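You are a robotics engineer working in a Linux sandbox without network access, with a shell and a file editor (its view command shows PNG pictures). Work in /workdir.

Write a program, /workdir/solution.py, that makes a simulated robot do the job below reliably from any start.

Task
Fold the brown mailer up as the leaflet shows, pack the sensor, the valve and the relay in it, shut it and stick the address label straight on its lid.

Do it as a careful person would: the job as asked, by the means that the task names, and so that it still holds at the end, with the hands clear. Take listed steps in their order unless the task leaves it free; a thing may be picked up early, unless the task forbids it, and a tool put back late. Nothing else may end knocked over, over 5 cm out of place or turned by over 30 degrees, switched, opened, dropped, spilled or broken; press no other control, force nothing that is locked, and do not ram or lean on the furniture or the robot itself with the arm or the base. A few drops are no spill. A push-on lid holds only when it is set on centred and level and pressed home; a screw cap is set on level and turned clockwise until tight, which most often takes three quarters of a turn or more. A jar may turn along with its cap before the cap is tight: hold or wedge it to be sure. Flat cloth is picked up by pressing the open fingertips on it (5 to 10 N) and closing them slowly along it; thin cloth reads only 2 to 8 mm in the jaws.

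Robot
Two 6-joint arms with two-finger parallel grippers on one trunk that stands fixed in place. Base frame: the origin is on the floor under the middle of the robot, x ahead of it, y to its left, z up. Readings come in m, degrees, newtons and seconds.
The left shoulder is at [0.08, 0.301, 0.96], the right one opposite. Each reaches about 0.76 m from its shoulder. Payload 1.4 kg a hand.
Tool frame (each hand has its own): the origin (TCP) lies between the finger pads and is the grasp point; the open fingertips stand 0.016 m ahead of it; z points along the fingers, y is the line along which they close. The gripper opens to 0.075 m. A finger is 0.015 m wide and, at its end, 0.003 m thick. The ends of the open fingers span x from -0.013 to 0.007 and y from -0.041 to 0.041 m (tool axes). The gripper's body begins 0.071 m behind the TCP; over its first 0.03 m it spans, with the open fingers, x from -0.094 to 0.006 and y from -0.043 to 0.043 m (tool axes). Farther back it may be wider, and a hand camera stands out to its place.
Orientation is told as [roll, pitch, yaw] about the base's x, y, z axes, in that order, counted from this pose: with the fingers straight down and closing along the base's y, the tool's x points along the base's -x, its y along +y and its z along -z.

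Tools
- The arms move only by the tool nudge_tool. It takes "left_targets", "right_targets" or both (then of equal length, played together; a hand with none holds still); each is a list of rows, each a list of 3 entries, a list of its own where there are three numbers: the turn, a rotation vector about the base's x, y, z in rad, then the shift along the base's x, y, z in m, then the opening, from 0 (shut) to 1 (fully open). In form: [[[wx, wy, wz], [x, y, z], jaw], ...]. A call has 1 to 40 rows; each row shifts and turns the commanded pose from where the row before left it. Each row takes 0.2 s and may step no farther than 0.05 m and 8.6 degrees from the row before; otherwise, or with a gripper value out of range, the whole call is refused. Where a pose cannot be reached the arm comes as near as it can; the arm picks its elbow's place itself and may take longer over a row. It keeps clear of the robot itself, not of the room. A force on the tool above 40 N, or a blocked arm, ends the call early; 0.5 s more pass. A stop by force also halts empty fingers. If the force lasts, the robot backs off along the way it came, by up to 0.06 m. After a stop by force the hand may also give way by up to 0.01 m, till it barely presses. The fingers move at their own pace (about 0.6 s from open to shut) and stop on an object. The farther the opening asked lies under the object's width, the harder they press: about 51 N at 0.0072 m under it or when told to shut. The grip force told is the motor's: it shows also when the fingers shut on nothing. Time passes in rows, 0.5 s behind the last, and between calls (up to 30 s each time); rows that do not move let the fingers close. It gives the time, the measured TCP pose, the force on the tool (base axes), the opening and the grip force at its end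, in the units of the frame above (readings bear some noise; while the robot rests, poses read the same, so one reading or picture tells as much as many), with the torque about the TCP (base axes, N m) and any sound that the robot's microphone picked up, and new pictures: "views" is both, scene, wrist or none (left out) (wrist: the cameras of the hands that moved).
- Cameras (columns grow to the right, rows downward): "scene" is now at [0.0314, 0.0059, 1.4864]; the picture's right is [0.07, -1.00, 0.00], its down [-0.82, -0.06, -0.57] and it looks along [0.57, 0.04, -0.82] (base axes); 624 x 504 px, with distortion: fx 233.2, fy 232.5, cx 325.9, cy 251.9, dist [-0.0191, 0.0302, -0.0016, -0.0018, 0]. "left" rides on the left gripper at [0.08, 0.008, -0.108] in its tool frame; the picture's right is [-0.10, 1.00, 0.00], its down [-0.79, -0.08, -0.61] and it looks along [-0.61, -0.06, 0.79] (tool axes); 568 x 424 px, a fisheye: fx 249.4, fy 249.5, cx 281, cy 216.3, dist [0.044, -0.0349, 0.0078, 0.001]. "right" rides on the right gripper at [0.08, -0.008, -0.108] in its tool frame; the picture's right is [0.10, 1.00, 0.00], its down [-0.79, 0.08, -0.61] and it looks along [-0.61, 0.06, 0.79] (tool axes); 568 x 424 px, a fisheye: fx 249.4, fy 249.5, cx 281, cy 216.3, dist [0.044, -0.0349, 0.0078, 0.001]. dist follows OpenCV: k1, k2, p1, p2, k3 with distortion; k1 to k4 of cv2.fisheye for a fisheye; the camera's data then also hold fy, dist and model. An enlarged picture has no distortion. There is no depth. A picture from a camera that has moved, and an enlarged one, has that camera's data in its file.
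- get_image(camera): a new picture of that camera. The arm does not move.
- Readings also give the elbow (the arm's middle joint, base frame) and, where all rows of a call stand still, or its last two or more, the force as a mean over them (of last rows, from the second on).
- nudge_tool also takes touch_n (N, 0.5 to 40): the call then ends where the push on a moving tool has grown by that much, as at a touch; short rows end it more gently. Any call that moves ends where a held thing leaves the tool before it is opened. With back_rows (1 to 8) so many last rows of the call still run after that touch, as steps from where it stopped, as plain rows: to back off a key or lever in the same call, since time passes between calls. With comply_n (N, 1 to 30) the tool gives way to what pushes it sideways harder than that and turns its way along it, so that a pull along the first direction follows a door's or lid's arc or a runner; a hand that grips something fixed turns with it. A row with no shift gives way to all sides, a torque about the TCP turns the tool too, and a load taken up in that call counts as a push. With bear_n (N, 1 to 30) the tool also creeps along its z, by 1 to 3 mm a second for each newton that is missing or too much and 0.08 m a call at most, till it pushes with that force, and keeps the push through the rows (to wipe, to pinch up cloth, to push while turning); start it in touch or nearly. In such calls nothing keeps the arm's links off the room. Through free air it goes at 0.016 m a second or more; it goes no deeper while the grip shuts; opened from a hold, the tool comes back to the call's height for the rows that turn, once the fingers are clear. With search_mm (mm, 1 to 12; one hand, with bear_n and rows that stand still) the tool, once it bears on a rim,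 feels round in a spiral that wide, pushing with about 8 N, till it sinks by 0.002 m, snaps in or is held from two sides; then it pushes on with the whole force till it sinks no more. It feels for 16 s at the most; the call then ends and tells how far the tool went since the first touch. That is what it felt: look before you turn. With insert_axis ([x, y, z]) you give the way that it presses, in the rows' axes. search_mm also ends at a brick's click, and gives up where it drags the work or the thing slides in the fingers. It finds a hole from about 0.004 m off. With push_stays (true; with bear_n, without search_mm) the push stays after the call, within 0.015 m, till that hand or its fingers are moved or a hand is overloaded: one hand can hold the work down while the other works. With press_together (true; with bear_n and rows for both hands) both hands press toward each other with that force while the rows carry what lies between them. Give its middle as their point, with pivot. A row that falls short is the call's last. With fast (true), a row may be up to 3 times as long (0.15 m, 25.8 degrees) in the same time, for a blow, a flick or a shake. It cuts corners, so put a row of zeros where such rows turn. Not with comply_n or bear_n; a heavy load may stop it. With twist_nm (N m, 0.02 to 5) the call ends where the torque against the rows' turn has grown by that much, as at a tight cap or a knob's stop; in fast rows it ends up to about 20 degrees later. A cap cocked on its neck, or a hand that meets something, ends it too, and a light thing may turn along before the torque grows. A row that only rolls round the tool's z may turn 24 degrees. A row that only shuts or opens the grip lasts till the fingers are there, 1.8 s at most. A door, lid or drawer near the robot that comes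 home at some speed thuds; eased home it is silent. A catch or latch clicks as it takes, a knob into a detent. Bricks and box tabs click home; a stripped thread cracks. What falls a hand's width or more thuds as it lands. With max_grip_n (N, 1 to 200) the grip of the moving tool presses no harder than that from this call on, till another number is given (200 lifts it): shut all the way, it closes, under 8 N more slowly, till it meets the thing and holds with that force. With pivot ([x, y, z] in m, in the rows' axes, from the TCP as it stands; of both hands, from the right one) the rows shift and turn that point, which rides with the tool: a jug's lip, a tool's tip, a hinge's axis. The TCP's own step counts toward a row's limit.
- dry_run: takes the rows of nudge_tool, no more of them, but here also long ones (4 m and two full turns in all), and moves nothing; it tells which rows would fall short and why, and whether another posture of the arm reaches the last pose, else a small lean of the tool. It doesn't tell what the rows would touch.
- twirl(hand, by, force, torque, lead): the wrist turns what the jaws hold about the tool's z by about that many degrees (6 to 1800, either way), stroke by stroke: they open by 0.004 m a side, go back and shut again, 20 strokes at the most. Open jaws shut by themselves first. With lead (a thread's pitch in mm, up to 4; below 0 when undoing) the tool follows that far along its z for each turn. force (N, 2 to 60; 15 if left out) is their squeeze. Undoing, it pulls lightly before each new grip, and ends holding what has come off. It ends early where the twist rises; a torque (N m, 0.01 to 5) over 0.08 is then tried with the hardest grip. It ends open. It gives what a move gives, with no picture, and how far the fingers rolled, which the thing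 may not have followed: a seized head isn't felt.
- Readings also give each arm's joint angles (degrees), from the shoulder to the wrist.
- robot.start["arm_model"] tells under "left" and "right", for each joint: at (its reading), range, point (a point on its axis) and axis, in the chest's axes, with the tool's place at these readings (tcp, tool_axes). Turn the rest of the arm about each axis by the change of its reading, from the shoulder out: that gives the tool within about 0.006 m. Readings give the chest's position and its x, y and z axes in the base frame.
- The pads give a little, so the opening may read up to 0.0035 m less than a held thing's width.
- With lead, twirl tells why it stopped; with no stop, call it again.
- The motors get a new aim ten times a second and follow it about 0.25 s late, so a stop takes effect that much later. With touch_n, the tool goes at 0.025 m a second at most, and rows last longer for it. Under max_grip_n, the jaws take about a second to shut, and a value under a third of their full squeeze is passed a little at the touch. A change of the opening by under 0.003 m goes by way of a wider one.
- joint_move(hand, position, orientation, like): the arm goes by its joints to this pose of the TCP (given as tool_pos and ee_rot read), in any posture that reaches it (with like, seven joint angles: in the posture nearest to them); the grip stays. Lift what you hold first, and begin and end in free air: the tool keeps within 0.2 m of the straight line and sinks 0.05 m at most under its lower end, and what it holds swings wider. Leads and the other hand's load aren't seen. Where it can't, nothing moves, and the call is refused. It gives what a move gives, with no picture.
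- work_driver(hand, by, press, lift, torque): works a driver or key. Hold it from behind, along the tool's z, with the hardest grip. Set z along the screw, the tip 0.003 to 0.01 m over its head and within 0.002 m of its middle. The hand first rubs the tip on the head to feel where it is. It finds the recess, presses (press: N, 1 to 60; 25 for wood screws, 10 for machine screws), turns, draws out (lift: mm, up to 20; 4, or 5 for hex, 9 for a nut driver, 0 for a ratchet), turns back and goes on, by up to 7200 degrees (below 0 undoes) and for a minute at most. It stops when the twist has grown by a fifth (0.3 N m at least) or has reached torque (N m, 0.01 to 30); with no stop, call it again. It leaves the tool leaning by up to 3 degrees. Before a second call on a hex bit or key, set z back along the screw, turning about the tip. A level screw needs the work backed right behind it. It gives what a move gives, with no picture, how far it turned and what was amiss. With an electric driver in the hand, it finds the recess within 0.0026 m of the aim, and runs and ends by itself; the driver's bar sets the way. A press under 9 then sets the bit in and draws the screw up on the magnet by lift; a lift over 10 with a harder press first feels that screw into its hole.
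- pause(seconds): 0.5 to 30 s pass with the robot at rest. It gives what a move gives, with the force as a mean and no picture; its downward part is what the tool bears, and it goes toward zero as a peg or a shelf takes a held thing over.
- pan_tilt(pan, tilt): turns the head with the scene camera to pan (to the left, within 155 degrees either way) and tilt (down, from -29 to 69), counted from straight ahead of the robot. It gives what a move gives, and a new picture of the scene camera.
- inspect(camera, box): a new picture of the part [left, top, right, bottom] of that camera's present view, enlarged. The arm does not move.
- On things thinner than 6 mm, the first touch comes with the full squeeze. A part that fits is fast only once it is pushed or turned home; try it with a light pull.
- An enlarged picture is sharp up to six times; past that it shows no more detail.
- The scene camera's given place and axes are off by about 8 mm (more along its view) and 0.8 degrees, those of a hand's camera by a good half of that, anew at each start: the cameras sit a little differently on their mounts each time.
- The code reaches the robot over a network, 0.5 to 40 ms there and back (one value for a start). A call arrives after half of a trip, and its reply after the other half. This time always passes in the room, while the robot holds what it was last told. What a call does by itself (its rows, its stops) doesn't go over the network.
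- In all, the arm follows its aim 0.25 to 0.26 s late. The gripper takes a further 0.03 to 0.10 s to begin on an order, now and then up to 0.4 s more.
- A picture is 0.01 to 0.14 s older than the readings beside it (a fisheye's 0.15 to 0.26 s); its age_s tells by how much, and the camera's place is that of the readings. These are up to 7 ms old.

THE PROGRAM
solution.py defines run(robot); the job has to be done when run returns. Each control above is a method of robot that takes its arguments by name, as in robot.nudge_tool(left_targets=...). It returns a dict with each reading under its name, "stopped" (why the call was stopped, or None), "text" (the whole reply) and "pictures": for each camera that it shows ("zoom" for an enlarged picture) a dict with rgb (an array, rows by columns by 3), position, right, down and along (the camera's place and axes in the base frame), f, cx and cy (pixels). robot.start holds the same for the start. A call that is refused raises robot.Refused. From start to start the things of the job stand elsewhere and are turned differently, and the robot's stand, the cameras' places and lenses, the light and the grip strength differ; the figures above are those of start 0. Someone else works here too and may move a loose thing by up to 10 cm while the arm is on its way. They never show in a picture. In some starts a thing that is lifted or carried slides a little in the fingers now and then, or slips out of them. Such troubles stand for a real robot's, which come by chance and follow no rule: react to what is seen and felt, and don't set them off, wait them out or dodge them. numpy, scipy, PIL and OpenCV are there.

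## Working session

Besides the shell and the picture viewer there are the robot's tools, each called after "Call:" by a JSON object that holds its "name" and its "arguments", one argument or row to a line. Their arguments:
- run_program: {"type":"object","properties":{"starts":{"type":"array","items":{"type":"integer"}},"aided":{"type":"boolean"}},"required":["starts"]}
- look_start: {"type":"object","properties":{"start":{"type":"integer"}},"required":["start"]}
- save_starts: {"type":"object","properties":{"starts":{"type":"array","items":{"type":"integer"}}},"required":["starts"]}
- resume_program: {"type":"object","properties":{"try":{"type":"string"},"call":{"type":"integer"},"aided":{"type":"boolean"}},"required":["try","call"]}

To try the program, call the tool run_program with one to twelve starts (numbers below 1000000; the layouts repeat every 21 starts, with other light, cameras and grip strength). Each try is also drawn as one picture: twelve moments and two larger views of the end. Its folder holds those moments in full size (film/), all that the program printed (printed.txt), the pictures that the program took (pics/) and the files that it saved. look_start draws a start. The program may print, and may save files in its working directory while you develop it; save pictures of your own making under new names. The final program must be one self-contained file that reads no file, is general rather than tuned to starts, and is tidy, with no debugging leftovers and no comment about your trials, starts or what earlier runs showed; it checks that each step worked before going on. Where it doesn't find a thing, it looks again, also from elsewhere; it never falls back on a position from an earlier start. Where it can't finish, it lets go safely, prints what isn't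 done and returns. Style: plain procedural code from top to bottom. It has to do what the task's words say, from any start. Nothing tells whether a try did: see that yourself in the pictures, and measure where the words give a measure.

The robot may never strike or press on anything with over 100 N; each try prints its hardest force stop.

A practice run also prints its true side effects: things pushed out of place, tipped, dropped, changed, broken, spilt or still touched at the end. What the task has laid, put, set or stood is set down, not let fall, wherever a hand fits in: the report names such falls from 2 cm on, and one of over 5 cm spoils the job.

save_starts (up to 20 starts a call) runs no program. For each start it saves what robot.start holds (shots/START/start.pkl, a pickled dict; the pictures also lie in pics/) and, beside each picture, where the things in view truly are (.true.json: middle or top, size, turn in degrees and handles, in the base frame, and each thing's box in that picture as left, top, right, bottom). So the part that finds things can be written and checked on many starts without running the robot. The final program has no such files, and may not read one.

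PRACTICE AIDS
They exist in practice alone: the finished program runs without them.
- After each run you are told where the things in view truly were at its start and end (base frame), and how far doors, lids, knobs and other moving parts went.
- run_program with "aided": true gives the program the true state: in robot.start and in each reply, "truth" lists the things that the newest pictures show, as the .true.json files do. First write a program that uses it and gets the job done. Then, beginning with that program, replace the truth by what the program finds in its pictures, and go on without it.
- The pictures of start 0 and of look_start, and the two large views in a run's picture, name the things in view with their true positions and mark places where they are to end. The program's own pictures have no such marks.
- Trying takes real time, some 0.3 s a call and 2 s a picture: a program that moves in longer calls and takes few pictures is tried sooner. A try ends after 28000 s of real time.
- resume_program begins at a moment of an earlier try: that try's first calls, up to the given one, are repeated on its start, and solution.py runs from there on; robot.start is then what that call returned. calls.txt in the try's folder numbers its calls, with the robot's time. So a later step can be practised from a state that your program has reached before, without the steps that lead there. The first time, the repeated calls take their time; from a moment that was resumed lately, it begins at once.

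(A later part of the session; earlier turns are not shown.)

```bash
cd /workdir && cp -r src scratch/src_070 && ls src dev && wc -l src/*.py && cat src/h_lid.py
```

```text
dev:
L.py
body.py
bx.py
cal1.py
cal2.py
core0.py
core1.py
core2.py
dbg.py
e1.py
e10.py
e11.py
e12.py
e13.py
e14.py
e15.py
e16.py
e17.py
e18.py
e19.py
e2.py
e20.py
e21.py
e22.py
e23.py
e24.py
e25.py
e26.py
e27.py
e28.py
e29.py
e3.py
e30.py
e32.py
e33.py
e35.py
e4.py
e5.py
e6.py
e7.py
e8.py
e9.py
est.py
final.py
fit1.py
fl2.sh
flt.sh
gd.py
go.py
go2.py
guard.py
hands.py
handview.py
head.txt
kin.py
km.py
lab.py
lay.py
lg.sh
lid.py
mk.sh
mont.py
o.py
r.py
rb.py
rb2.py
rb3.py
rect.py
replay.py
routes.py
slid.py
sub.py
sur.py
t1.py
t2.py
t29.py
t3.py
t31.py
t34.py
tk.sh
tops.py
v.py

src:
a_base.py
b_model.py
c_see.py
d_move.py
e_find.py
f_fold.py
g_parts.py
h_lid.py
i_label.py
j_job.py
z_run.py
   115 src/a_base.py
    97 src/b_model.py
   191 src/c_see.py
   228 src/d_move.py
   230 src/e_find.py
   362 src/f_fold.py
   496 src/g_parts.py
   238 src/h_lid.py
   202 src/i_label.py
   195 src/j_job.py
    11 src/z_run.py
  2365 total
# ---------------------------------------------------------------- shutting the lid

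CORNER = 40  # how far from the tuck flap's crease the fingertips lie
TUCK = 114  # how far the tuck flap is creased
SHUT = 85  # from this angle on the lid counts as shut
SQUEEZE = 118  # how far it is bent while the lid comes down; it clears the front wall from 103 degrees on


def lid_angle():
    return fold('back') + fold('lid') - 90


def panel(name, lid, **more):
    """The pose of a panel with the lid at an angle from upright; in the end the back wall gives way."""
    back = np.interp(lid, [20, 50], [S['folds']['back'], 88])
    return S['box'] @ panel_poses({**S['folds'], 'back': back, 'lid': lid + 90 - back, **more})[name]


def backed(w, by, **more):
    """The same way, drawn back along the fingers."""
    return shifted(w, -by * Z, np.zeros(3), frame=w['pose'], **more)


def steer(h, hold, ways, step=8):
    """Like pinned, but after each way the command is corrected by what the hand has missed it by."""
    for w in ways:
        pinned(h, hold, [w], step)
        debug('steer', miss(h), S['box'][:3, :3].T @ S[h]['trim'][:3])
        S[h]['trim'][:3] = np.clip(S[h]['trim'][:3] - 0.6 * S['box'][:3, :3] @ miss(h), -30, 30)


def on_wing(h, angle, down=0):
    """The way that pinches a wing of the upright lid."""
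    s, name = SIDE[h], 'wing' + LETTER[h]
    w = aim([-116 * s, 194, CARD / 2], [s * sin(62), -cos(62), 0], -s * Z, frame=panel(name, lid_angle(), **{name: angle}), jaw=0)
    return {**w, 'force': -down * Z}


def turn_wings():
    """Pinches both wings and turns them in, one after the other."""
    first = {h: on_wing(h, max(18, fold('wing' + LETTER[h]))) for h in SIDE}
    travel(**{h: [shifted(w, [-90 * SIDE[h], -5, 45], jaw=56), shifted(w, [-42 * SIDE[h], 3, 20])] for h, w in first.items()})
    move(step=12, **{h: [shifted(w)] for h, w in first.items()})
    for h in SIDE:
        settle(h, close=2, tries=2)
    move(rest=2, **{h: [w] for h, w in first.items()})
    rep('left', 'pinch'); rep('right', 'pinch')
    require(min(map(gap, SIDE)) > 0.8, 'the fingers have missed a wing')
    there = (60, 80, 100, 115, 115, 100, 80, 55)
    angles = [(a, a) for a in (25, 40)] + [(a, 40) for a in there] + [(55, a) for a in there]
    move(step=14, **{h: [on_wing(h, pair[i], 1) for pair in angles] for i, h in enumerate(SIDE)})
    move(step=15, **{h: [on_wing(h, 55)] + [backed(on_wing(h, 55), 0, jaw=30)] * 2 + [backed(on_wing(h, 55), 50)] for h in SIDE})
    S['folds'].update(wingL=55, wingR=55)
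    park()


def round_wing(h, angle, effort=1):
    """The way of one finger on a wing's outer face, while the other one comes behind the lid."""
    s = SIDE[h]
    along, normal = -s * X * cos(angle) + Z * sin(angle), s * X * sin(angle) + Z * cos(angle)
    place = [-82.7 * s, 186, CARD / 2] + 40 * along - 2 * normal
    jaw = place[2] + np.interp(angle, [90, 135], [12, 2])
    force = np.interp(angle, [50, 100, 140, 170], [0, 5, 5, 0]) * s * X + np.interp(angle, [50, 70, 100], [0, 1, 0]) * Z
    return aim(place, [s * sin(70), -cos(70), 0], -s * Z, [-6, -s * jaw / 2, 16], effort * force, panel('lid', lid_angle()), jaw=jaw)


def flatten_wing(h):
    """Squeezes a wing flat onto the lid, so that it then stays square to it."""
    s, g = SIDE[h], OTHER[h]
    hold = aim([30 * s, -61, 42], [-0.45 * s, 0, -1], -s * Y, force=-14 * Z, jaw=0)
    rest = S['folds']['wing' + LETTER[h]]
    first = round_wing(h, rest - 12, 0)
    travel(**{h: [shifted(first, [-55 * s, -8, 12], jaw=first['jaw']), shifted(first, -10 * s * X)], g: [idle(hold, 90, jaw=30), idle(hold, 40)]})
    move(step=10, **{h: [first], g: [idle(hold)] + [idle(hold, jaw=0)] * 3 + [hold]})
    steer(h, hold, [round_wing(h, a) for a in np.linspace(rest + 10, 135, 5)], 9)
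    pinned(h, hold, [round_wing(h, 150), shifted(round_wing(h, 178), -8 * s * X, jaw=0)] + [shifted(round_wing(h, 178), -8 * s * X, jaw=0)] * 3, 9)
    rep(h, 'flat')
    S[h]['trim'] = np.zeros(6)
    pinned(h, hold, [shifted(round_wing(h, a, 0), -8 * s * X, jaw=round_wing(h, a)['jaw']) for a in (165, 145, 125, 105)] + [
        shifted(round_wing(h, 90, 0), [-15 * s, -5, 0], jaw=70), shifted(round_wing(h, 90, 0), [-70 * s, -5, 20])], 14)
    lift(145, **{g: 30})
    S['folds']['wing' + LETTER[h]] = 95
    park()


def on_rim(h):
    """The way of shut fingers that hold the box down by the top of a side wall."""
    s = SIDE[h]
    return aim([-90 * s, -25, 69], [s * sin(42), np.interp(S['box'][0, 3], [345, 390], [0, 0.25]), -cos(42)], -X, [3, 2.5 * s, 16], -17 * Z, jaw=0)


def hold_rim():
    hold = on_rim('right')
    travel(right=[shifted(backed(hold, 70), -30 * Y, jaw=0), idle(hold, 10)])
    settle('right', close=1)
    move(step=8, right=[idle(hold), hold])
    return hold


def turn_tuck(hold):
    """Pinches the tuck flap and turns it forward, while the lid leans back to give the wrist room."""
    upright = lid_angle()

    def pinch(lid, tuck, push=0):
        return aim([-38, 274, CARD / 2], [sin(40), -cos(40), 0], -Z, frame=panel('tuck', lid, tuck=tuck), jaw=0) | {
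            'force': -push * panel('lid', lid)[:3, 2]}

    first = pinch(upright - 4, max(24, fold('tuck')))
    travel(left=[shifted(first, [-80, -10, 45], jaw=60), shifted(first, [-30, -6, 42])])
    move(step=10, left=[first | {'jaw': None}])
    settle('left', close=2, tries=2)
    move(rest=2, left=[first])
    rep('left', 'pinch')
    require(gap('left') > 0.8, 'the fingers have missed the tuck flap')
    back = next(a for a in range(-24, -46, -2) if margin('left', pinch(a, TUCK + 2)['pose']) > 1 or a < -42)
    pinned('left', hold, [pinch(upright + t * (back - upright), t * (TUCK + 2), 1.5 + 1.5 * t) for t in np.linspace(0.3, 1, 7)], 10)
    rep('left', 'turned %d' % back); peek('turned', c=(0, 40, 110), half=200)
    rest = 0.56 * TUCK - 7
    pinned('left', hold, [pinch(back + t * (25 - back), TUCK + t * (rest - 22 - TUCK), 3 - 4.5 * t) for t in np.linspace(0.2, 1, 5)], 14)
    free = backed(pinch(8, rest), 0, jaw=30)
    pinned('left', hold, [pinch(8, rest), free, free, backed(free, 55), shifted(backed(free, 55), -60 * X)], 15)
    S['folds'].update(lid=92 - S['folds']['back'], tuck=rest)


def tip_lid(hold):
    """Pushes the lid forward from behind, so that it stays within the arm's reach."""
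    def behind(lid, force=0):
        return aim([-58, 222, -7], [sin(70), -cos(70), 0], -Z, force=force * Z, frame=panel('lid', lid), jaw=0)

    start = lid_angle() - 7
    travel(left=[shifted(behind(start), [-55, -8, 12], jaw=0)])
    pinned('left', hold, [behind(start)] + [behind(a, 2) for a in np.linspace(start + 12, 52, 5)], 12)
    rep('left', 'tipped')
    pinned('left', hold, [behind(a) for a in (45, 30, 15)] + [shifted(behind(15), [-70, 0, 30])], 15)
    S['folds']['lid'] = 112 - S['folds']['back']
    lift(right=0)


def astride(place, lean, point, force, jaw):
    """The way of the left hand, which comes from the side and has its fingers one behind the other."""
    return aim(place, 1.8 * X + Y * sin(lean) - Z * cos(lean), Y * cos(lean) + Z * sin(lean), point, force, jaw=jaw)


def on_corner(lid, tuck, push=0, slack=4, down=0):
    """The way with one fingertip behind the lid and one on the tuck flap, which pushes toward the lid's hinge and round it."""
    L, T = (inv(S['box']) @ panel(name, lid, tuck=tuck) for name in ('lid', 'tuck'))
    rear, front = at(L, [25, 239 - CORNER, -0.5]), at(T, [25, 239 + CORNER, -0.5])
    jaw, inward = min(np.linalg.norm(rear - front) + slack, OPEN), unit(at(L, [25, 124, 0]) - front)
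    return astride(front, lid + tuck / 2 - 90, [6, -jaw / 2, 16], push * inward - down * np.cross(X, inward), jaw) | {'inward': inward}


def on_lid(lid, lean, force, jaw=OPEN):
    """The way of the rear fingertip on the lid, which pushes square to it."""
    T = inv(S['box']) @ panel('lid', lid)
    return astride(at(T, [25, 239 - CORNER, -0.5]), lean, [6, jaw / 2, 16], force * T[:3, 2], jaw)


def felt_lid():
    """The lid's angle, by where the left hand's rear fingertip lies on it."""
    _, y, z = where('left', [6, gap('left') / 2, 16]) - at(inv(S['box']) @ panel('lid', 60), [0, 124, 0])
    return np.degrees(np.arctan2(-y, z))


def tuck_in(hold):
    """Takes the corner of lid and tuck flap between the fingers, and swings it down till the flap is in the box."""
    lid, rest = lid_angle(), fold('tuck')
    first = on_corner(lid + 2, rest + 6)
    travel(left=[shifted(first, [-80, 0, 45], jaw=first['jaw']), shifted(first, [-10, 4, 30])])
    move(step=10, left=[shifted(first, [0, 0, 4])])
    settle('left', close=2)
    trim = S['left']['trim'].copy()
    for angle, tuck in ((36, 74), (40, 88), (42, 100), (43, 109), (44, SQUEEZE)):
        push = 5.5 * (min(tuck, TUCK) - rest) / (TUCK - rest)
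        w = on_corner(max(angle, lid + 4), tuck, push, np.interp(tuck, [74, SQUEEZE], [8, 4]), 0.15 * push)
        pinned('left', hold, [w], 6)
        off = miss('left')
        S['left']['trim'][:3] -= S['box'][:3, :3] @ (0.4 * off + 0.4 * w['inward'] * (off @ w['inward']))
        debug('steer', off, S['box'][:3, :3].T @ S['left']['trim'][:3], 'in %.1f' % (off @ w['inward']), 'felt %.0f' % felt_lid())
    down = 1.8
    for _ in range(7):
        angle = min(felt_lid() + 9, 73)
        pinned('left', hold, [on_corner(angle, SQUEEZE, 4.5, down=down)], 6)
        debug('steer', miss('left'), 'down %.1f for %.0f' % (down, angle), 'felt %.0f' % felt_lid())
        if felt_lid() > 67:
            break
        down = np.clip(down + 0.13 * (angle - felt_lid()), 0.5, 8)
    require(felt_lid() > 63, 'the lid does not come down')
    rep('left'); peek('swing', c=(0, 20, 90), half=170)
    S['left']['trim'] = trim
    push = max(3, down + 0.5)
    pinned('left', hold, [on_lid(73, 25, push, 56), on_lid(75, 8, push, 62), on_lid(79, -8, push + 1, 66)], 6)
    rep('left'); peek('let go', c=(0, 20, 90), half=170)
    require(miss('left')[2] < 25, 'the fingers are caught on the lid')


def raise_lid(hold):
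    """Pushes a lid that hangs too low back up, by the edge of the tuck flap."""
    def on_edge(lid, push=0, off=0):
        edge = at(inv(S['box']) @ panel('tuck', lid), [-25, 299, CARD / 2])
        return aim(edge - off * Y, [0.6, 0.25, -1], Y, [0, 4, 0], push * (Y + 0.2 * Z), jaw=0)

    start = lid_angle()
    travel(left=[shifted(on_edge(start, 0, 14), [-30, 0, 60], jaw=0), on_edge(start, 0, 14)])
    pinned('left', hold, [on_edge(start, 1)] + [on_edge(a, 2) for a in np.linspace(start - 8, -20, 7)], 10)
    rep('left', 'raised'); peek('raised', c=(0, 20, 110), half=200)
    pinned('left', hold, [on_edge(0), on_edge(20, 0, 10), shifted(on_edge(30, 0, 20), -60 * X)], 15)
    lift(right=0)
    S['folds']['lid'] = 100 - fold('back')


def press_lid(hold):
    pinned('left', hold, [on_lid(90, -10, 6, 66), on_lid(90, -10, 11, 66)], 6)
    rep('left', 'pressed'); peek('pressed', c=(0, 20, 60), half=150)
    lift(120, left=66, right=0)
    S['folds'].update(lid=181 - fold('back'), tuck=85)


def view_lid():
    """Measures from the side how far the lid is shut, and where the box stands for the left hand."""
    def folds(lid):
        return {**S['folds'], 'lid': lid + 90 - fold('back'), 'tuck': 85 if lid > 66 else 52}

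    travel(left=[aim([-125, 0, 170], X - Z, Y, jaw=OPEN)])
    pic = without_fingers('left')
    T, worth = inv(hand_camera('left')) @ S['box'], (pic['brown'] - 0.4) * pic['valid']
    S['folds'] = folds(max(range(10, 92, 3), key=lambda lid: (mailer_mask(pic, T, panel_poses(folds(lid))) * worth).sum()))
    debug('lid', lid_angle())
    look('left', 6, dict(back=3, lid=5, tuck=6))
    debug('lid', lid_angle(), fold('back'), fold('tuck'))
    S['left']['local'] = np.zeros(6)


def see_lid():
    travel(right=[parked('right') | {'jaw': None}])
    view_lid()
    travel(left=[parked('left')])
    look(moved=8, needed=False)
```

```bash
cd /workdir && cat dev/tk.sh; cat src/j_job.py src/z_run.py; ls runs | tail -15
```

```text
#!/bin/bash
for d in "$@"; do echo "== $d"; awk '/CHECKPOINT 18/{f=1} NR==1&&!/calib|margin/{f=1} f' $d/dbg.txt | grep -E "look|steer|swing| l at|\] lid|Trouble|!|margin|raised|tipped" | python3 -c "
import sys,re
for l in sys.stdin:
    a,_,b=l.partition('|')
    print(re.sub(r'rot.*','',a.strip())[:110],' '.join(re.findall(r'(?:tuckflap|\blid|\bback)=-?\d+',b)),*re.findall(r'box.*',b))
"; done
# ---------------------------------------------------------------- the job

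def survey():
    travel(**{h: [aside(h)] for h in SIDE})
    calibrate(*find_mailer())
    S['view'] = picture('scene')
    look(moved=3, half=330)
    find_table()
    S['parts'] = {}
    find_parts(*PARTS)
    map_room(S['parts'].values())


def fold_back_ear(h):
    name = 'back_ear' + LETTER[h]
    for _ in range(4):
        if fold(name) < 75:
            crease_back_ear(h)
            check(**{name: 30})
    require(fold(name) >= 75, 'a back ear does not stay up')


def fold_front_wall():
    if fold('front') < 6:
        start_front_crease()
        check(front=4)
        require(fold('front') > 5, 'the front wall does not stay off the table')
    for _ in range(2):
        if fold('front') < 60 or see_front_wall() < 82:
            crease_front()
            check(front=8, front_earL=15, front_earR=15)
            require(see_front_wall() > 30, 'the finger has missed the front wall')
    require(fold('front') > 72, 'the front wall does not stay up')


def fold_front_ear(h):
    if see_front_ear(h) < 75:
        crease_front_ear(h)
        check(front=3)
    require(see_front_ear(h) >= 75, 'a front ear does not stay in')


def first_hand():
    return 'right' if S['place'][1, 3] > 35 else 'left'


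def raise_first_flap():
    h = first_hand()
    S['place'] = flat_pose(min(S['place'][0, 3], max(397, S['front'] + 68)), S['place'][1, 3], -90)
    drag_box(S['place'], 2.2)
    crease_side(h)
    lift(**{h: OPEN, OTHER[h]: 36})
    check(**{'outer' + LETTER[h]: 18})
    require(fold('outer' + LETTER[h]) > 28, 'a side flap does not stay up')


def fold_side(first):
    h = first_hand() if first else OTHER[first_hand()]
    if fold('top' + LETTER[h]) == 0:
        S['clicks'] = 0
        roll_side(h, raise_back(OTHER[h]) if first else crease_side(h))
    check(10, back=4, lid=3)
    if S['clicks'] < 2 and not flap_shows(h):
        press_side(h)
        check(back=3, lid=3)
    require(not flap_shows(h), 'a side wall does not stay down')


def place_box():
    S['place'] = S['later']
    drag_box(S['place'])


def fold_wings():
    turn_wings()
    check(10, lid=4, wingL=15, wingR=15)
    require(min(fold('wingL'), fold('wingR')) > 35, 'a wing does not stay in')


def square_wings():
    for h in 2 * list(SIDE):
        if fold('wing' + LETTER[h]) < 83:
            flatten_wing(h)
            check(10, lid=4, wingL=12, wingR=12)
    require(min(fold('wingL'), fold('wingR')) >= 83, 'a wing does not stay square to the lid')


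def fold_tuck():
    hold = hold_rim()
    turn_tuck(hold)
    tip_lid(hold)
    check(12, back=3, lid=6, tuck=6)
    require(fold('tuck') > 35, 'the tuck flap does not stay bent')


def shut_lid():
    if 38 < lid_angle() < 68:
        raise_lid(hold_rim())
        check(12, lid=10, tuck=10, wingL=12, wingR=12)
    if lid_angle() < 17:
        square_wings()
        tip_lid(hold_rim())
        check(12, back=3, lid=6, tuck=6)
        require(lid_angle() > 17, 'the lid does not stay tipped')
    hold = hold_rim()
    if lid_angle() < 68:
        view_lid()
        tuck_in(hold)
    else:
        travel(left=[shifted(on_lid(lid_angle(), -10, 0, 66), [-20, 0, 60], jaw=66)])
    press_lid(hold)
    see_lid()
    require(lid_angle() > SHUT, 'the lid does not stay shut')


def stick_label():
    if not S['pinch'] and lid_angle() <= SHUT:
        shut_lid()
    if not S['pinch'] and label_on_lid() is None:
        take_label()
    if S['pinch']:
        lay_label()
    press_label()


# Each step: what it does, its function and arguments, and the folds that are unsure when it has failed.
STEPS = (('finding the things', survey, [], []),
         ('placing the blank', place_blank, [], []),
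         ('the left back ear', fold_back_ear, ['left'], ['back_earL']),
         ('the front wall', fold_front_wall, [], ['front', 'front_earL', 'front_earR']),
         ('the right back ear', fold_back_ear, ['right'], ['back_earR']),
         ('the left front ear', fold_front_ear, ['left'], []),
         ('the right front ear', fold_front_ear, ['right'], []),
         ('the first side flap', raise_first_flap, [], ['outerL', 'outerR']),
         ('the first side wall', fold_side, [True], ['back']),
         ('the second side wall', fold_side, [False], ['back']),
         ('placing the box', place_box, [], []),
         *[('packing the ' + name, pack, [name], []) for name in SLOTS],
         ('placing the packed box', place_box, [], []),
         ('the wings', fold_wings, [], ['lid', 'wingL', 'wingR']),
         ('squaring the wings', square_wings, [], ['wingL', 'wingR']),
         ('the tuck flap', fold_tuck, [], ['lid', 'tuck']),
         ('shutting the lid', shut_lid, [], []),
         ('the label', stick_label, [], []))


def withdraw():
    """Puts a carried part back, lets go of the card and parks the hands; the label stays between the fingers."""
    for h in SIDE:
        S[h].update(trim=np.zeros(6), local=np.zeros(6))
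        S[h]['way'] = way(tool_pose(h))
    if S['carried'] and gap(S['carried'][0]) > 10:
        h, part, slant = S['carried']
        move(step=15, **{h: [shifted(S[h]['way'], max(0, 100 - where(h)[2]) * Z), gripping(part, slant, 90)]})
        lower(h, part, slant)
    ways = {}
    for h in SIDE:
        w = {**S[h]['way'], 'jaw': 0 if h == 'right' and S['pinch'] else min(gap(h) + 18, OPEN)}
        up = np.clip(220 - where(h)[2], 0, 120)
        ways[h] = [w] * 3 + [backed(w, up / 4), shifted(backed(w, up / 4), [-up / 3 * SIDE[h], 0, up])]
    move(step=15, **ways)
    travel(**{h: [parked(h) | {'jaw': None}] for h in SIDE})


def look_anew(unsure):
    """Finds the mailer and its unsure folds again, and brings it back to its place."""
    if fold('lid') > 15 and not unsure:
        choose(dict(lid=10, tuck=10), *[dict(lid=lid + 90 - fold('back'), tuck=tuck) for lid, tuck in ((18, 55), (52, 55), (90, 85))])
        see_lid()
    elif 'back' in unsure and fold('topL') + fold('topR') == 0:
        park()
        choose(dict(floor=8, back=15), dict(floor=0), dict(floor=22, back=22))
    elif S['place'] is not None:
        check(15, **dict.fromkeys(unsure, 35))
        if apart(S['box'], S['place']) > 45 and fold('front') > 70:
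            drag_box(S['place'])
        elif apart(S['box'], S['place']) > 45 and S['folds']:
            slide_to(station(S['place']), 1)


def attempt(step, arguments, unsure):
    """Does a step, three times at the most; tells whether it worked."""
    for again in (False, True, True):
        try:
            if again:
                withdraw()
                look_anew(unsure)
            step(*arguments)
            return True
        except Exception as trouble:
            debug(traceback.format_exc())
            print('Trouble:', trouble)
    return False


def run(robot):
    begin(robot)
    for number, (_, *step) in enumerate(STEPS):
        if not attempt(*step):
            print('Not done:', ', '.join(what for what, *_ in STEPS[number:]))
            try:
                withdraw()
            except Exception as trouble:
                print('The hands are not clear:', trouble)
            return
    print('The mailer is folded, packed, shut and labelled.')
069_start46
069_start5
069_start55
070_start26
070_start34
070_start44
070_start45
070_start48
070_start52
070_start54
070_start56
070_start58
070_start60
070_start63
070_start67
```

```bash
cd /workdir && dev/tk.sh runs/070_start45 | head -150; ls runs/070_start45 | head -80 | tr '\n' ' '
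```

```text
== runs/070_start45
[425] lid 22.0 lid=21 box[-0.  1.  1.] y0 t0
[427] look left [ 2.5 -0.9  0.1] [ 1.6  3.9  6.4 -0.5 -0.3  0.9] 0.7 lid=21 box[-0.  1.  1.] y0 t0
[427] lid 20.055941126911506 86.87677143620772 50.1290278435872 lid=21 box[-3.  1.  1.] y0 t0
[433] steer [-0.6  3.   2.2] [4.  1.3 8. ] in 1.1 felt 28 tuckflap=62 lid=40 box[-3.  1.  1.] y0 t0
[434] steer [-0.9  3.1  3.9] [ 4.4 -0.1  6.6] in 0.6 felt 32 lid=48 tuckflap=67 box[-3.  1.  1.] y0 t0
[435] steer [-2.  -1.9  0.9] [5.1 1.4 5.8] in -2.1 felt 39 tuckflap=77 lid=55 box[-3.  1.  1.] y0 t0
[436] steer [-2.7 -3.1 -2. ] [6.2 3.3 6.2] in -2.0 felt 43 tuckflap=88 lid=61 box[-3.  1.  1.] y0 t0
[437] steer [-2.6 -6.9 -6.6] [7.2 7.4 8.3] in -3.5 felt 49 tuckflap=90 lid=69 box[-3.  1.  1.] y0 t0
[438] steer [-2.1 -8.8 -6.9] down 1.8 for 58 felt 65 tuckflap=74 lid=82 box[-3.  1.  1.] y0 t0
[439] steer [ 14.6 -11.   11.5] down 0.9 for 73 felt 66 tuckflap=72 lid=83 back=84 box[-3.  1.  1.] y0 t0
[440] steer [ 14.6 -11.   11.5] down 1.9 for 73 felt 66 tuckflap=72 lid=83 back=84 box[-3.  1.  1.] y0 t0
[441] steer [ 14.5 -11.2  11.2] down 2.9 for 73 felt 66 tuckflap=72 lid=83 back=84 box[-3.  2.  1.] y0 t0
[442] steer [ 14.3 -11.4  10.6] down 3.8 for 73 felt 66 tuckflap=72 lid=83 back=84 box[-3.  2.  1.] y0 t0
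[443] steer [ 14.3 -11.6  10.4] down 4.7 for 73 felt 66 tuckflap=72 lid=83 back=84 box[-3.  2.  1.] y0 t0
[444] steer [ 15.1 -12.5   9.3] down 5.5 for 73 felt 67 tuckflap=72 lid=83 back=84 box[-3.  2.  1.] y0 t0
[444]  l at [ 40.1 -55.5  69.8] miss [ 15.1 -12.5   9.3]  
[445] swing tuckflap=72 lid=83 back=84 box[-3.  2.  1.] y0 t0
[446]  l at [ 20.4 -19.9  74.7] miss [-4.6 -8.  -8.1]  
[448] pressed l at [ 25.4 -11.2  70.3] miss [0.4 2.5 1.8]  
[454] lid 52.0 tuckflap=44 lid=56 back=84 box[-4.  1.  1.] y-1 t0
[456] look left [-4.7  0.9 -0.9] [-0.1 -0.3  0.8 -0.4  0.   0.1] 0.78 tuckflap=44 lid=56 back=84 box[-4.  1.  1.] y-1 t0
[456] lid 49.45358802871149 86.1876034296124 51.35116779230799 tuckflap=44 lid=56 back=84 box[1. 0. 1.] y0 t0
[458] look  [ 1.4 -0.4 -0.1] {} 0.54  box[1. 0. 1.] y0 t0
Trouble: the lid does not stay shut 
[461] look  [-0.1 -0.   0. ] {'lid': 36, 'tuck': 53} 0.74  box[-1.  1.  1.] y0 t0
[462] look  [ 0.1 -0.  -0. ] {'lid': 51, 'tuck': 55} 0.55  box[-1.  1.  1.] y0 t0
[463] look  [-0.  -0.1 -0.1] {'lid': 94, 'tuck': 85} 0.55  box[-1.  1.  1.] y0 t0
[467] lid 49.0 tuckflap=44 lid=56 back=84 box[-0.  1.  1.] y0 t0
[469] look left [ 0.3 -0.6 -0.3] [ 0.   0.   0.4 -0.2  0.   0.1] 0.77 tuckflap=44 lid=56 back=84 box[-0.  1.  1.] y0 t0
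[469] lid 49.29745639641459 86.37091022918692 51.952983830091625 tuckflap=44 lid=56 back=84 box[-1.  2.  1.] y0 t0
[471] look  [-0.1  0.5  0.2] {} 0.55  box[-1.  2.  1.] y0 t0
[477] raised l at [-28.9  78.5 227.5] miss [-3.9  7.8  2.2]  
[478] raised tuckflap=42 lid=-13 box[-1.  1.  1.] y0 t0
[482] look  [-0.3 -0.2  0.1] {'lid': 3, 'tuck': 51, 'wingL': 90, 'wingR': 93} 0.74  box[-1.  1.  1.] y0 t0
[487] tipped l at [-62.2 -27.2 111.3] miss [ -4.2 -16.4 -22.2]  
[491] look  [-1.4 -2.5 -1.5] {'back': 85, 'lid': 23, 'tuck': 51} 0.82  box[-2. -2.  1.] y-1 t0
[499] lid 19.0 lid=24 box[-1.  0.  1.] y1 t0
[501] look left [-1.4  0.2  1.7] [-0.  -0.1 -0.2  0.2  0.1 -0.3] 0.78 lid=24 box[-1.  0.  1.] y1 t0
[501] lid 19.530509104733568 85.09585404182403 50.091844163108576 lid=24 box[1. 0. 1.] y-1 t0
margin 502 left -3 0 [ 17.  52.  52.  91.  23. -63.] 
[507] steer [-0.9  3.2 -0.3] [5.7 1.3 7.7] in 2.7 felt 28 tuckflap=60 lid=48 box[1. 0. 1.] y-1 t0
[508] steer [-0.4  7.1  1.1] [ 5.9 -3.5  8.4] in 5.5 felt 28 lid=59 tuckflap=60 box[1. 0. 1.] y-1 t0
[509] steer [-1.5  4.3  2.5] [ 6.5 -6.1  7.8] in 2.6 felt 33 lid=65 tuckflap=60 box[1. 0. 1.] y-1 t0
[510] steer [-1.7  2.6  2.3] [ 7.1 -7.6  7.2] in 1.4 felt 36 lid=70 tuckflap=58 box[1. 0. 1.] y-1 t0
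[511] steer [-1.  -3.2  2.5] [ 7.5 -4.9  5.5] in -4.0 felt 41 lid=72 tuckflap=58 box[1. 0. 1.] y-1 t0
[512] steer [-4.3 11.8  2.6] down 1.8 for 50 felt 38 lid=75 tuckflap=57 box[1. 0. 1.] y-1 t0
[513] steer [-5.8  9.1 -8.3] down 3.4 for 47 felt 42 lid=78 tuckflap=57 box[1. 0. 1.] y-1 t0
[514] steer [-11.6  -1.5 -16.8] down 4.0 for 51 felt 60 lid=88 tuckflap=56 box[1. 0. 1.] y-1 t0
[515] steer [-2.7 12.2 10.5] down 2.8 for 69 felt 54 lid=91 tuckflap=38 box[1. 0. 1.] y-1 t0
[516] steer [-7.4 13.   0.4] down 4.8 for 63 felt 53 lid=90 tuckflap=44 box[1. 0. 1.] y-1 t0
[517] steer [-7.7 12.2 -2.2] down 6.1 for 62 felt 54 lid=90 tuckflap=44 box[1. 0. 1.] y-1 t0
[518] steer [-6.7 10.1 -1.5] down 7.1 for 63 felt 56 lid=91 tuckflap=41 box[1. 0. 1.] y-1 t0
Trouble: the lid does not come down 
[521] look  [-1.  -4.1 -3.5] {'lid': 37, 'tuck': 52} 0.84  box[-2. -3.  1.] y-3 t0
[522] look  [-1.3 -4.1 -3.4] {'lid': 54, 'tuck': 55} 0.8  box[-2. -3.  1.] y-3 t0
[523] look  [-1.2 -4.  -3.5] {'lid': 83, 'tuck': 85} 0.81  box[-2. -3.  1.] y-3 t0
[527] lid 49.0 tuckflap=45 lid=54 back=86 box[-1.  1.  1.] y0 t0
[529] look left [-0.2 -0.9 -0.3] [ 0.1 -0.   0.4 -0.2 -0.   0.1] 0.79 tuckflap=45 lid=54 back=86 box[-1.  1.  1.] y0 t0
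[529] lid 50.31863973143024 87.32983719907939 52.4007660268445 tuckflap=45 lid=54 back=86 box[-1.  2.  1.] y1 t0
[531] look  [-0.2  2.   0.2] {} 0.79  box[-1.  2.  1.] y1 t0
[538] raised l at [-28.1  77.2 227. ] miss [-3.1  8.   1.9]  
[539] raised tuckflap=41 lid=-12 box[-1. -0.  1.] y1 t0
[543] look  [ 0.1 -0.6  0.1] {'lid': 2, 'tuck': 52, 'wingL': 90, 'wingR': 93} 0.75  box[-1. -0.  1.] y1 t0
[550] tipped l at [-62.2 -27.9 113.2] miss [ -4.2 -17.2 -20.3]  
[554] look  [-0.3 -0.6 -0.1] {'back': 86, 'lid': 20, 'tuck': 52} 0.82  box[-1.  1.  1.] y0 t0
require(lid_angle() > 17, 'the lid does not stay tipped') 
<run_path>.Failed: the lid does not stay tipped 
Trouble: the lid does not stay tipped 
calls.txt ck_01.n ck_01.txt ck_02.n ck_02.txt ck_03.n ck_03.txt ck_04.n ck_04.txt ck_05.n ck_05.txt ck_06.n ck_06.txt ck_07.n ck_07.txt ck_08.n ck_08.txt ck_09.n ck_09.txt ck_10.n ck_10.txt ck_11.n ck_11.txt ck_12.n ck_12.txt ck_13.n ck_13.txt ck_14.n ck_14.txt ck_15.n ck_15.txt ck_16.n ck_16.txt ck_17.n ck_17.txt ck_18.n ck_18.txt dbg.txt film film.png log.pkl o032.jpg o032.pkl o075.jpg o075.pkl o081.jpg o081.pkl o087.jpg o087.pkl o093.jpg o093.pkl o099.jpg o099.pkl o105.jpg o105.pkl o108.jpg o108.pkl o122.jpg o122.pkl o125.jpg o125.pkl o134.jpg o134.pkl o142.jpg o142.pkl o145.jpg o145.pkl o157.jpg o157.pkl o160.jpg o160.pkl o174.jpg o174.pkl o177.jpg o177.pkl o186.jpg o186.pkl o189.jpg o189.pkl o197.jpg 
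```

```bash
cd /workdir && dev/tk.sh runs/070_start67 | head -80; cat dev/e32.py
```

```text
== runs/070_start67
[449] lid 19.0 lid=20 box[ 1. -2.  1.] y-0 t0
[451] look left [ 2.2  2.5 -0.6] [-0.2  0.1  0.1  0.1  0.  -0.1] 0.52 lid=20 box[ 1. -2.  1.] y-0 t0
[451] lid 21.339552547768065 87.26162838730318 48.35486967475079 lid=20 box[-1. -5.  1.] y0 t0
[456] steer [-1.7  0.3 -2.2] [ 1.  -0.4  2.6] in 1.6 felt 32 tuckflap=65 lid=41 box[-1. -5.  1.] y0 t0
[457] steer [-1.6  1.9  0.8] [ 1.6 -1.6  2.5] in 1.2 felt 34 tuckflap=80 lid=46 box[-1. -5.  1.] y0 t0
[458] steer [-2.   0.9 -0.6] [ 2.4 -2.3  3. ] in 1.1 felt 38 tuckflap=92 lid=50 box[-1. -5.  1.] y0 t0
[459] steer [-2.1 -0.1 -0.6] [ 3.3 -2.4  3.2] in 0.2 felt 40 tuckflap=100 lid=53 box[-1. -5.  1.] y0 t0
[460] steer [-1.9 -1.7 -1.3] [ 4.  -1.3  3.6] in -1.0 felt 43 tuckflap=106 lid=57 box[-1. -5.  1.] y0 t0
[461] steer [-0.9 -3.4 -3.7] down 1.8 for 52 felt 53 tuckflap=103 lid=65 box[-1. -5.  1.] y0 t0
[462] steer [-0.4 -2.9 -1.9] down 1.7 for 62 felt 62 tuckflap=102 lid=73 box[-1. -5.  1.] y0 t0
[463] steer [ 0.2 -0.9  0.1] down 1.7 for 71 felt 68 tuckflap=104 lid=80 box[-1. -5.  1.] y0 t0
[463]  l at [ 25.2 -44.1  65. ] miss [ 0.2 -0.9  0.1]  
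[464] swing tuckflap=104 lid=80 box[-1. -5.  1.] y0 t0
[465]  l at [ 26.5 -10.4  82.5] miss [ 1.5  1.6 -0.3]  
[467] pressed l at [29.2 -9.1 72. ] miss [4.2 4.6 3.5]  
[473] lid 85.0 lid=90 tuckflap=87 back=85 box[-1. -6.  1.] y0 t0
[475] look left [-4.1  2.2  0.2] [-0.1 -0.3 -2.2  0.3  0.2 -0.2] 0.89 lid=90 tuckflap=87 back=85 box[-1. -6.  1.] y0 t0
[475] lid 84.9029427143571 83.7817327960315 85.00419933443405 lid=90 tuckflap=87 back=85 box[ 3. -8.  1.] y-0 t0
[477] look  [ 2.  -5.5  0.3] {} 0.77  box[ 3. -8.  1.] y-0 t0
Trouble: the lid does not stay shut 
[480] look  [-0.3 -0.5  0.3] {'lid': 41, 'tuck': 55} 0.71  box[ 1. -2.  1.] y-0 t0
[481] look  [-0.1 -0.3  0.1] {'lid': 60, 'tuck': 55} 0.73  box[ 1. -2.  1.] y-0 t0
[482] look  [-0.1 -0.1 -0. ] {'lid': 98, 'tuck': 85} 0.75  box[ 1. -2.  1.] y-0 t0
[486] lid 85.0 lid=90 tuckflap=87 back=85 box[ 1. -2.  1.] y-0 t0
[488] look left [ 0.4  3.1 -0.5] [-0.2  0.  -1.7  0.3  0.2 -0.1] 0.9 lid=90 tuckflap=87 back=85 box[ 1. -2.  1.] y-0 t0
[488] lid 84.90760586635508 83.07820062111529 84.99754506942894 lid=90 tuckflap=87 back=85 box[ 1. -5.  1.] y0 t0
[490] look  [-0.4 -2.6  0.5] {} 0.56  box[ 1. -5.  1.] y0 t0
[497] pressed l at [ 21.5 -21.3  62.2] miss [-3.5 -7.6 -6.3]  
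[503] lid 88.0 lid=97 tuckflap=82 back=85 box[ 2. -2.  1.] y-0 t0
[505] look left [-1.2  4.  -0.3] [-0.2 -0.1 -1.4  0.3  0.2 -0.2] 0.9 lid=97 tuckflap=82 back=85 box[ 2. -2.  1.] y-0 t0
[505] lid 86.52574761752555 81.9167101994263 85.0 lid=97 tuckflap=82 back=85 box[ 3. -6.  1.] y-0 t0
[507] look  [ 1.2 -3.6  0.3] {} 0.56  box[ 3. -6.  1.] y-0 t0
[523] look  [-0.  -3.5 -0. ] {} 0.75  box[ 2. -2.  1.] y-0 t0
[529] look left [-1.9  1.5 -0.3] [-0.3 -0.5  1.1 -0.2  0.3 -0. ] 0.82 lid=97 tuckflap=82 back=85 box[2. 1. 1.] y-0 t0
[552] lid 88.0 lid=97 tuckflap=82 back=85 box[ 2. -1.  1.] y-0 t0
[554] look left [ 0.   4.7 -0.5] [-0.3 -0.  -1.2  0.3  0.2 -0.2] 0.89 lid=97 tuckflap=82 back=85 box[ 2. -1.  1.] y-0 t0
[554] lid 86.69059733522846 81.7167365215624 85.0 lid=97 tuckflap=82 back=85 box[ 2. -6.  1.] y0 t0
[556] look  [ 1.5 -3.6  0.4] {} 0.56 tuckflap=82 box[ 2. -6.  1.] y0 t0
def run(robot):
    D['file']=True
    if STATE: restore(robot)
    else: begin(robot); S['step']=0
    while S['step']<len(STEPS):
        what,*a=STEPS[S['step']]
        if not attempt(*a):
            _print('FAILED in',what,'call',D['n'])
            try: withdraw()
            except Exception: print(traceback.format_exc())
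            return
        S['step']+=1; checkpoint('%02d'%S['step']); print('   done:',what)
        if S['step']==globals().get('UNTIL'): break
```

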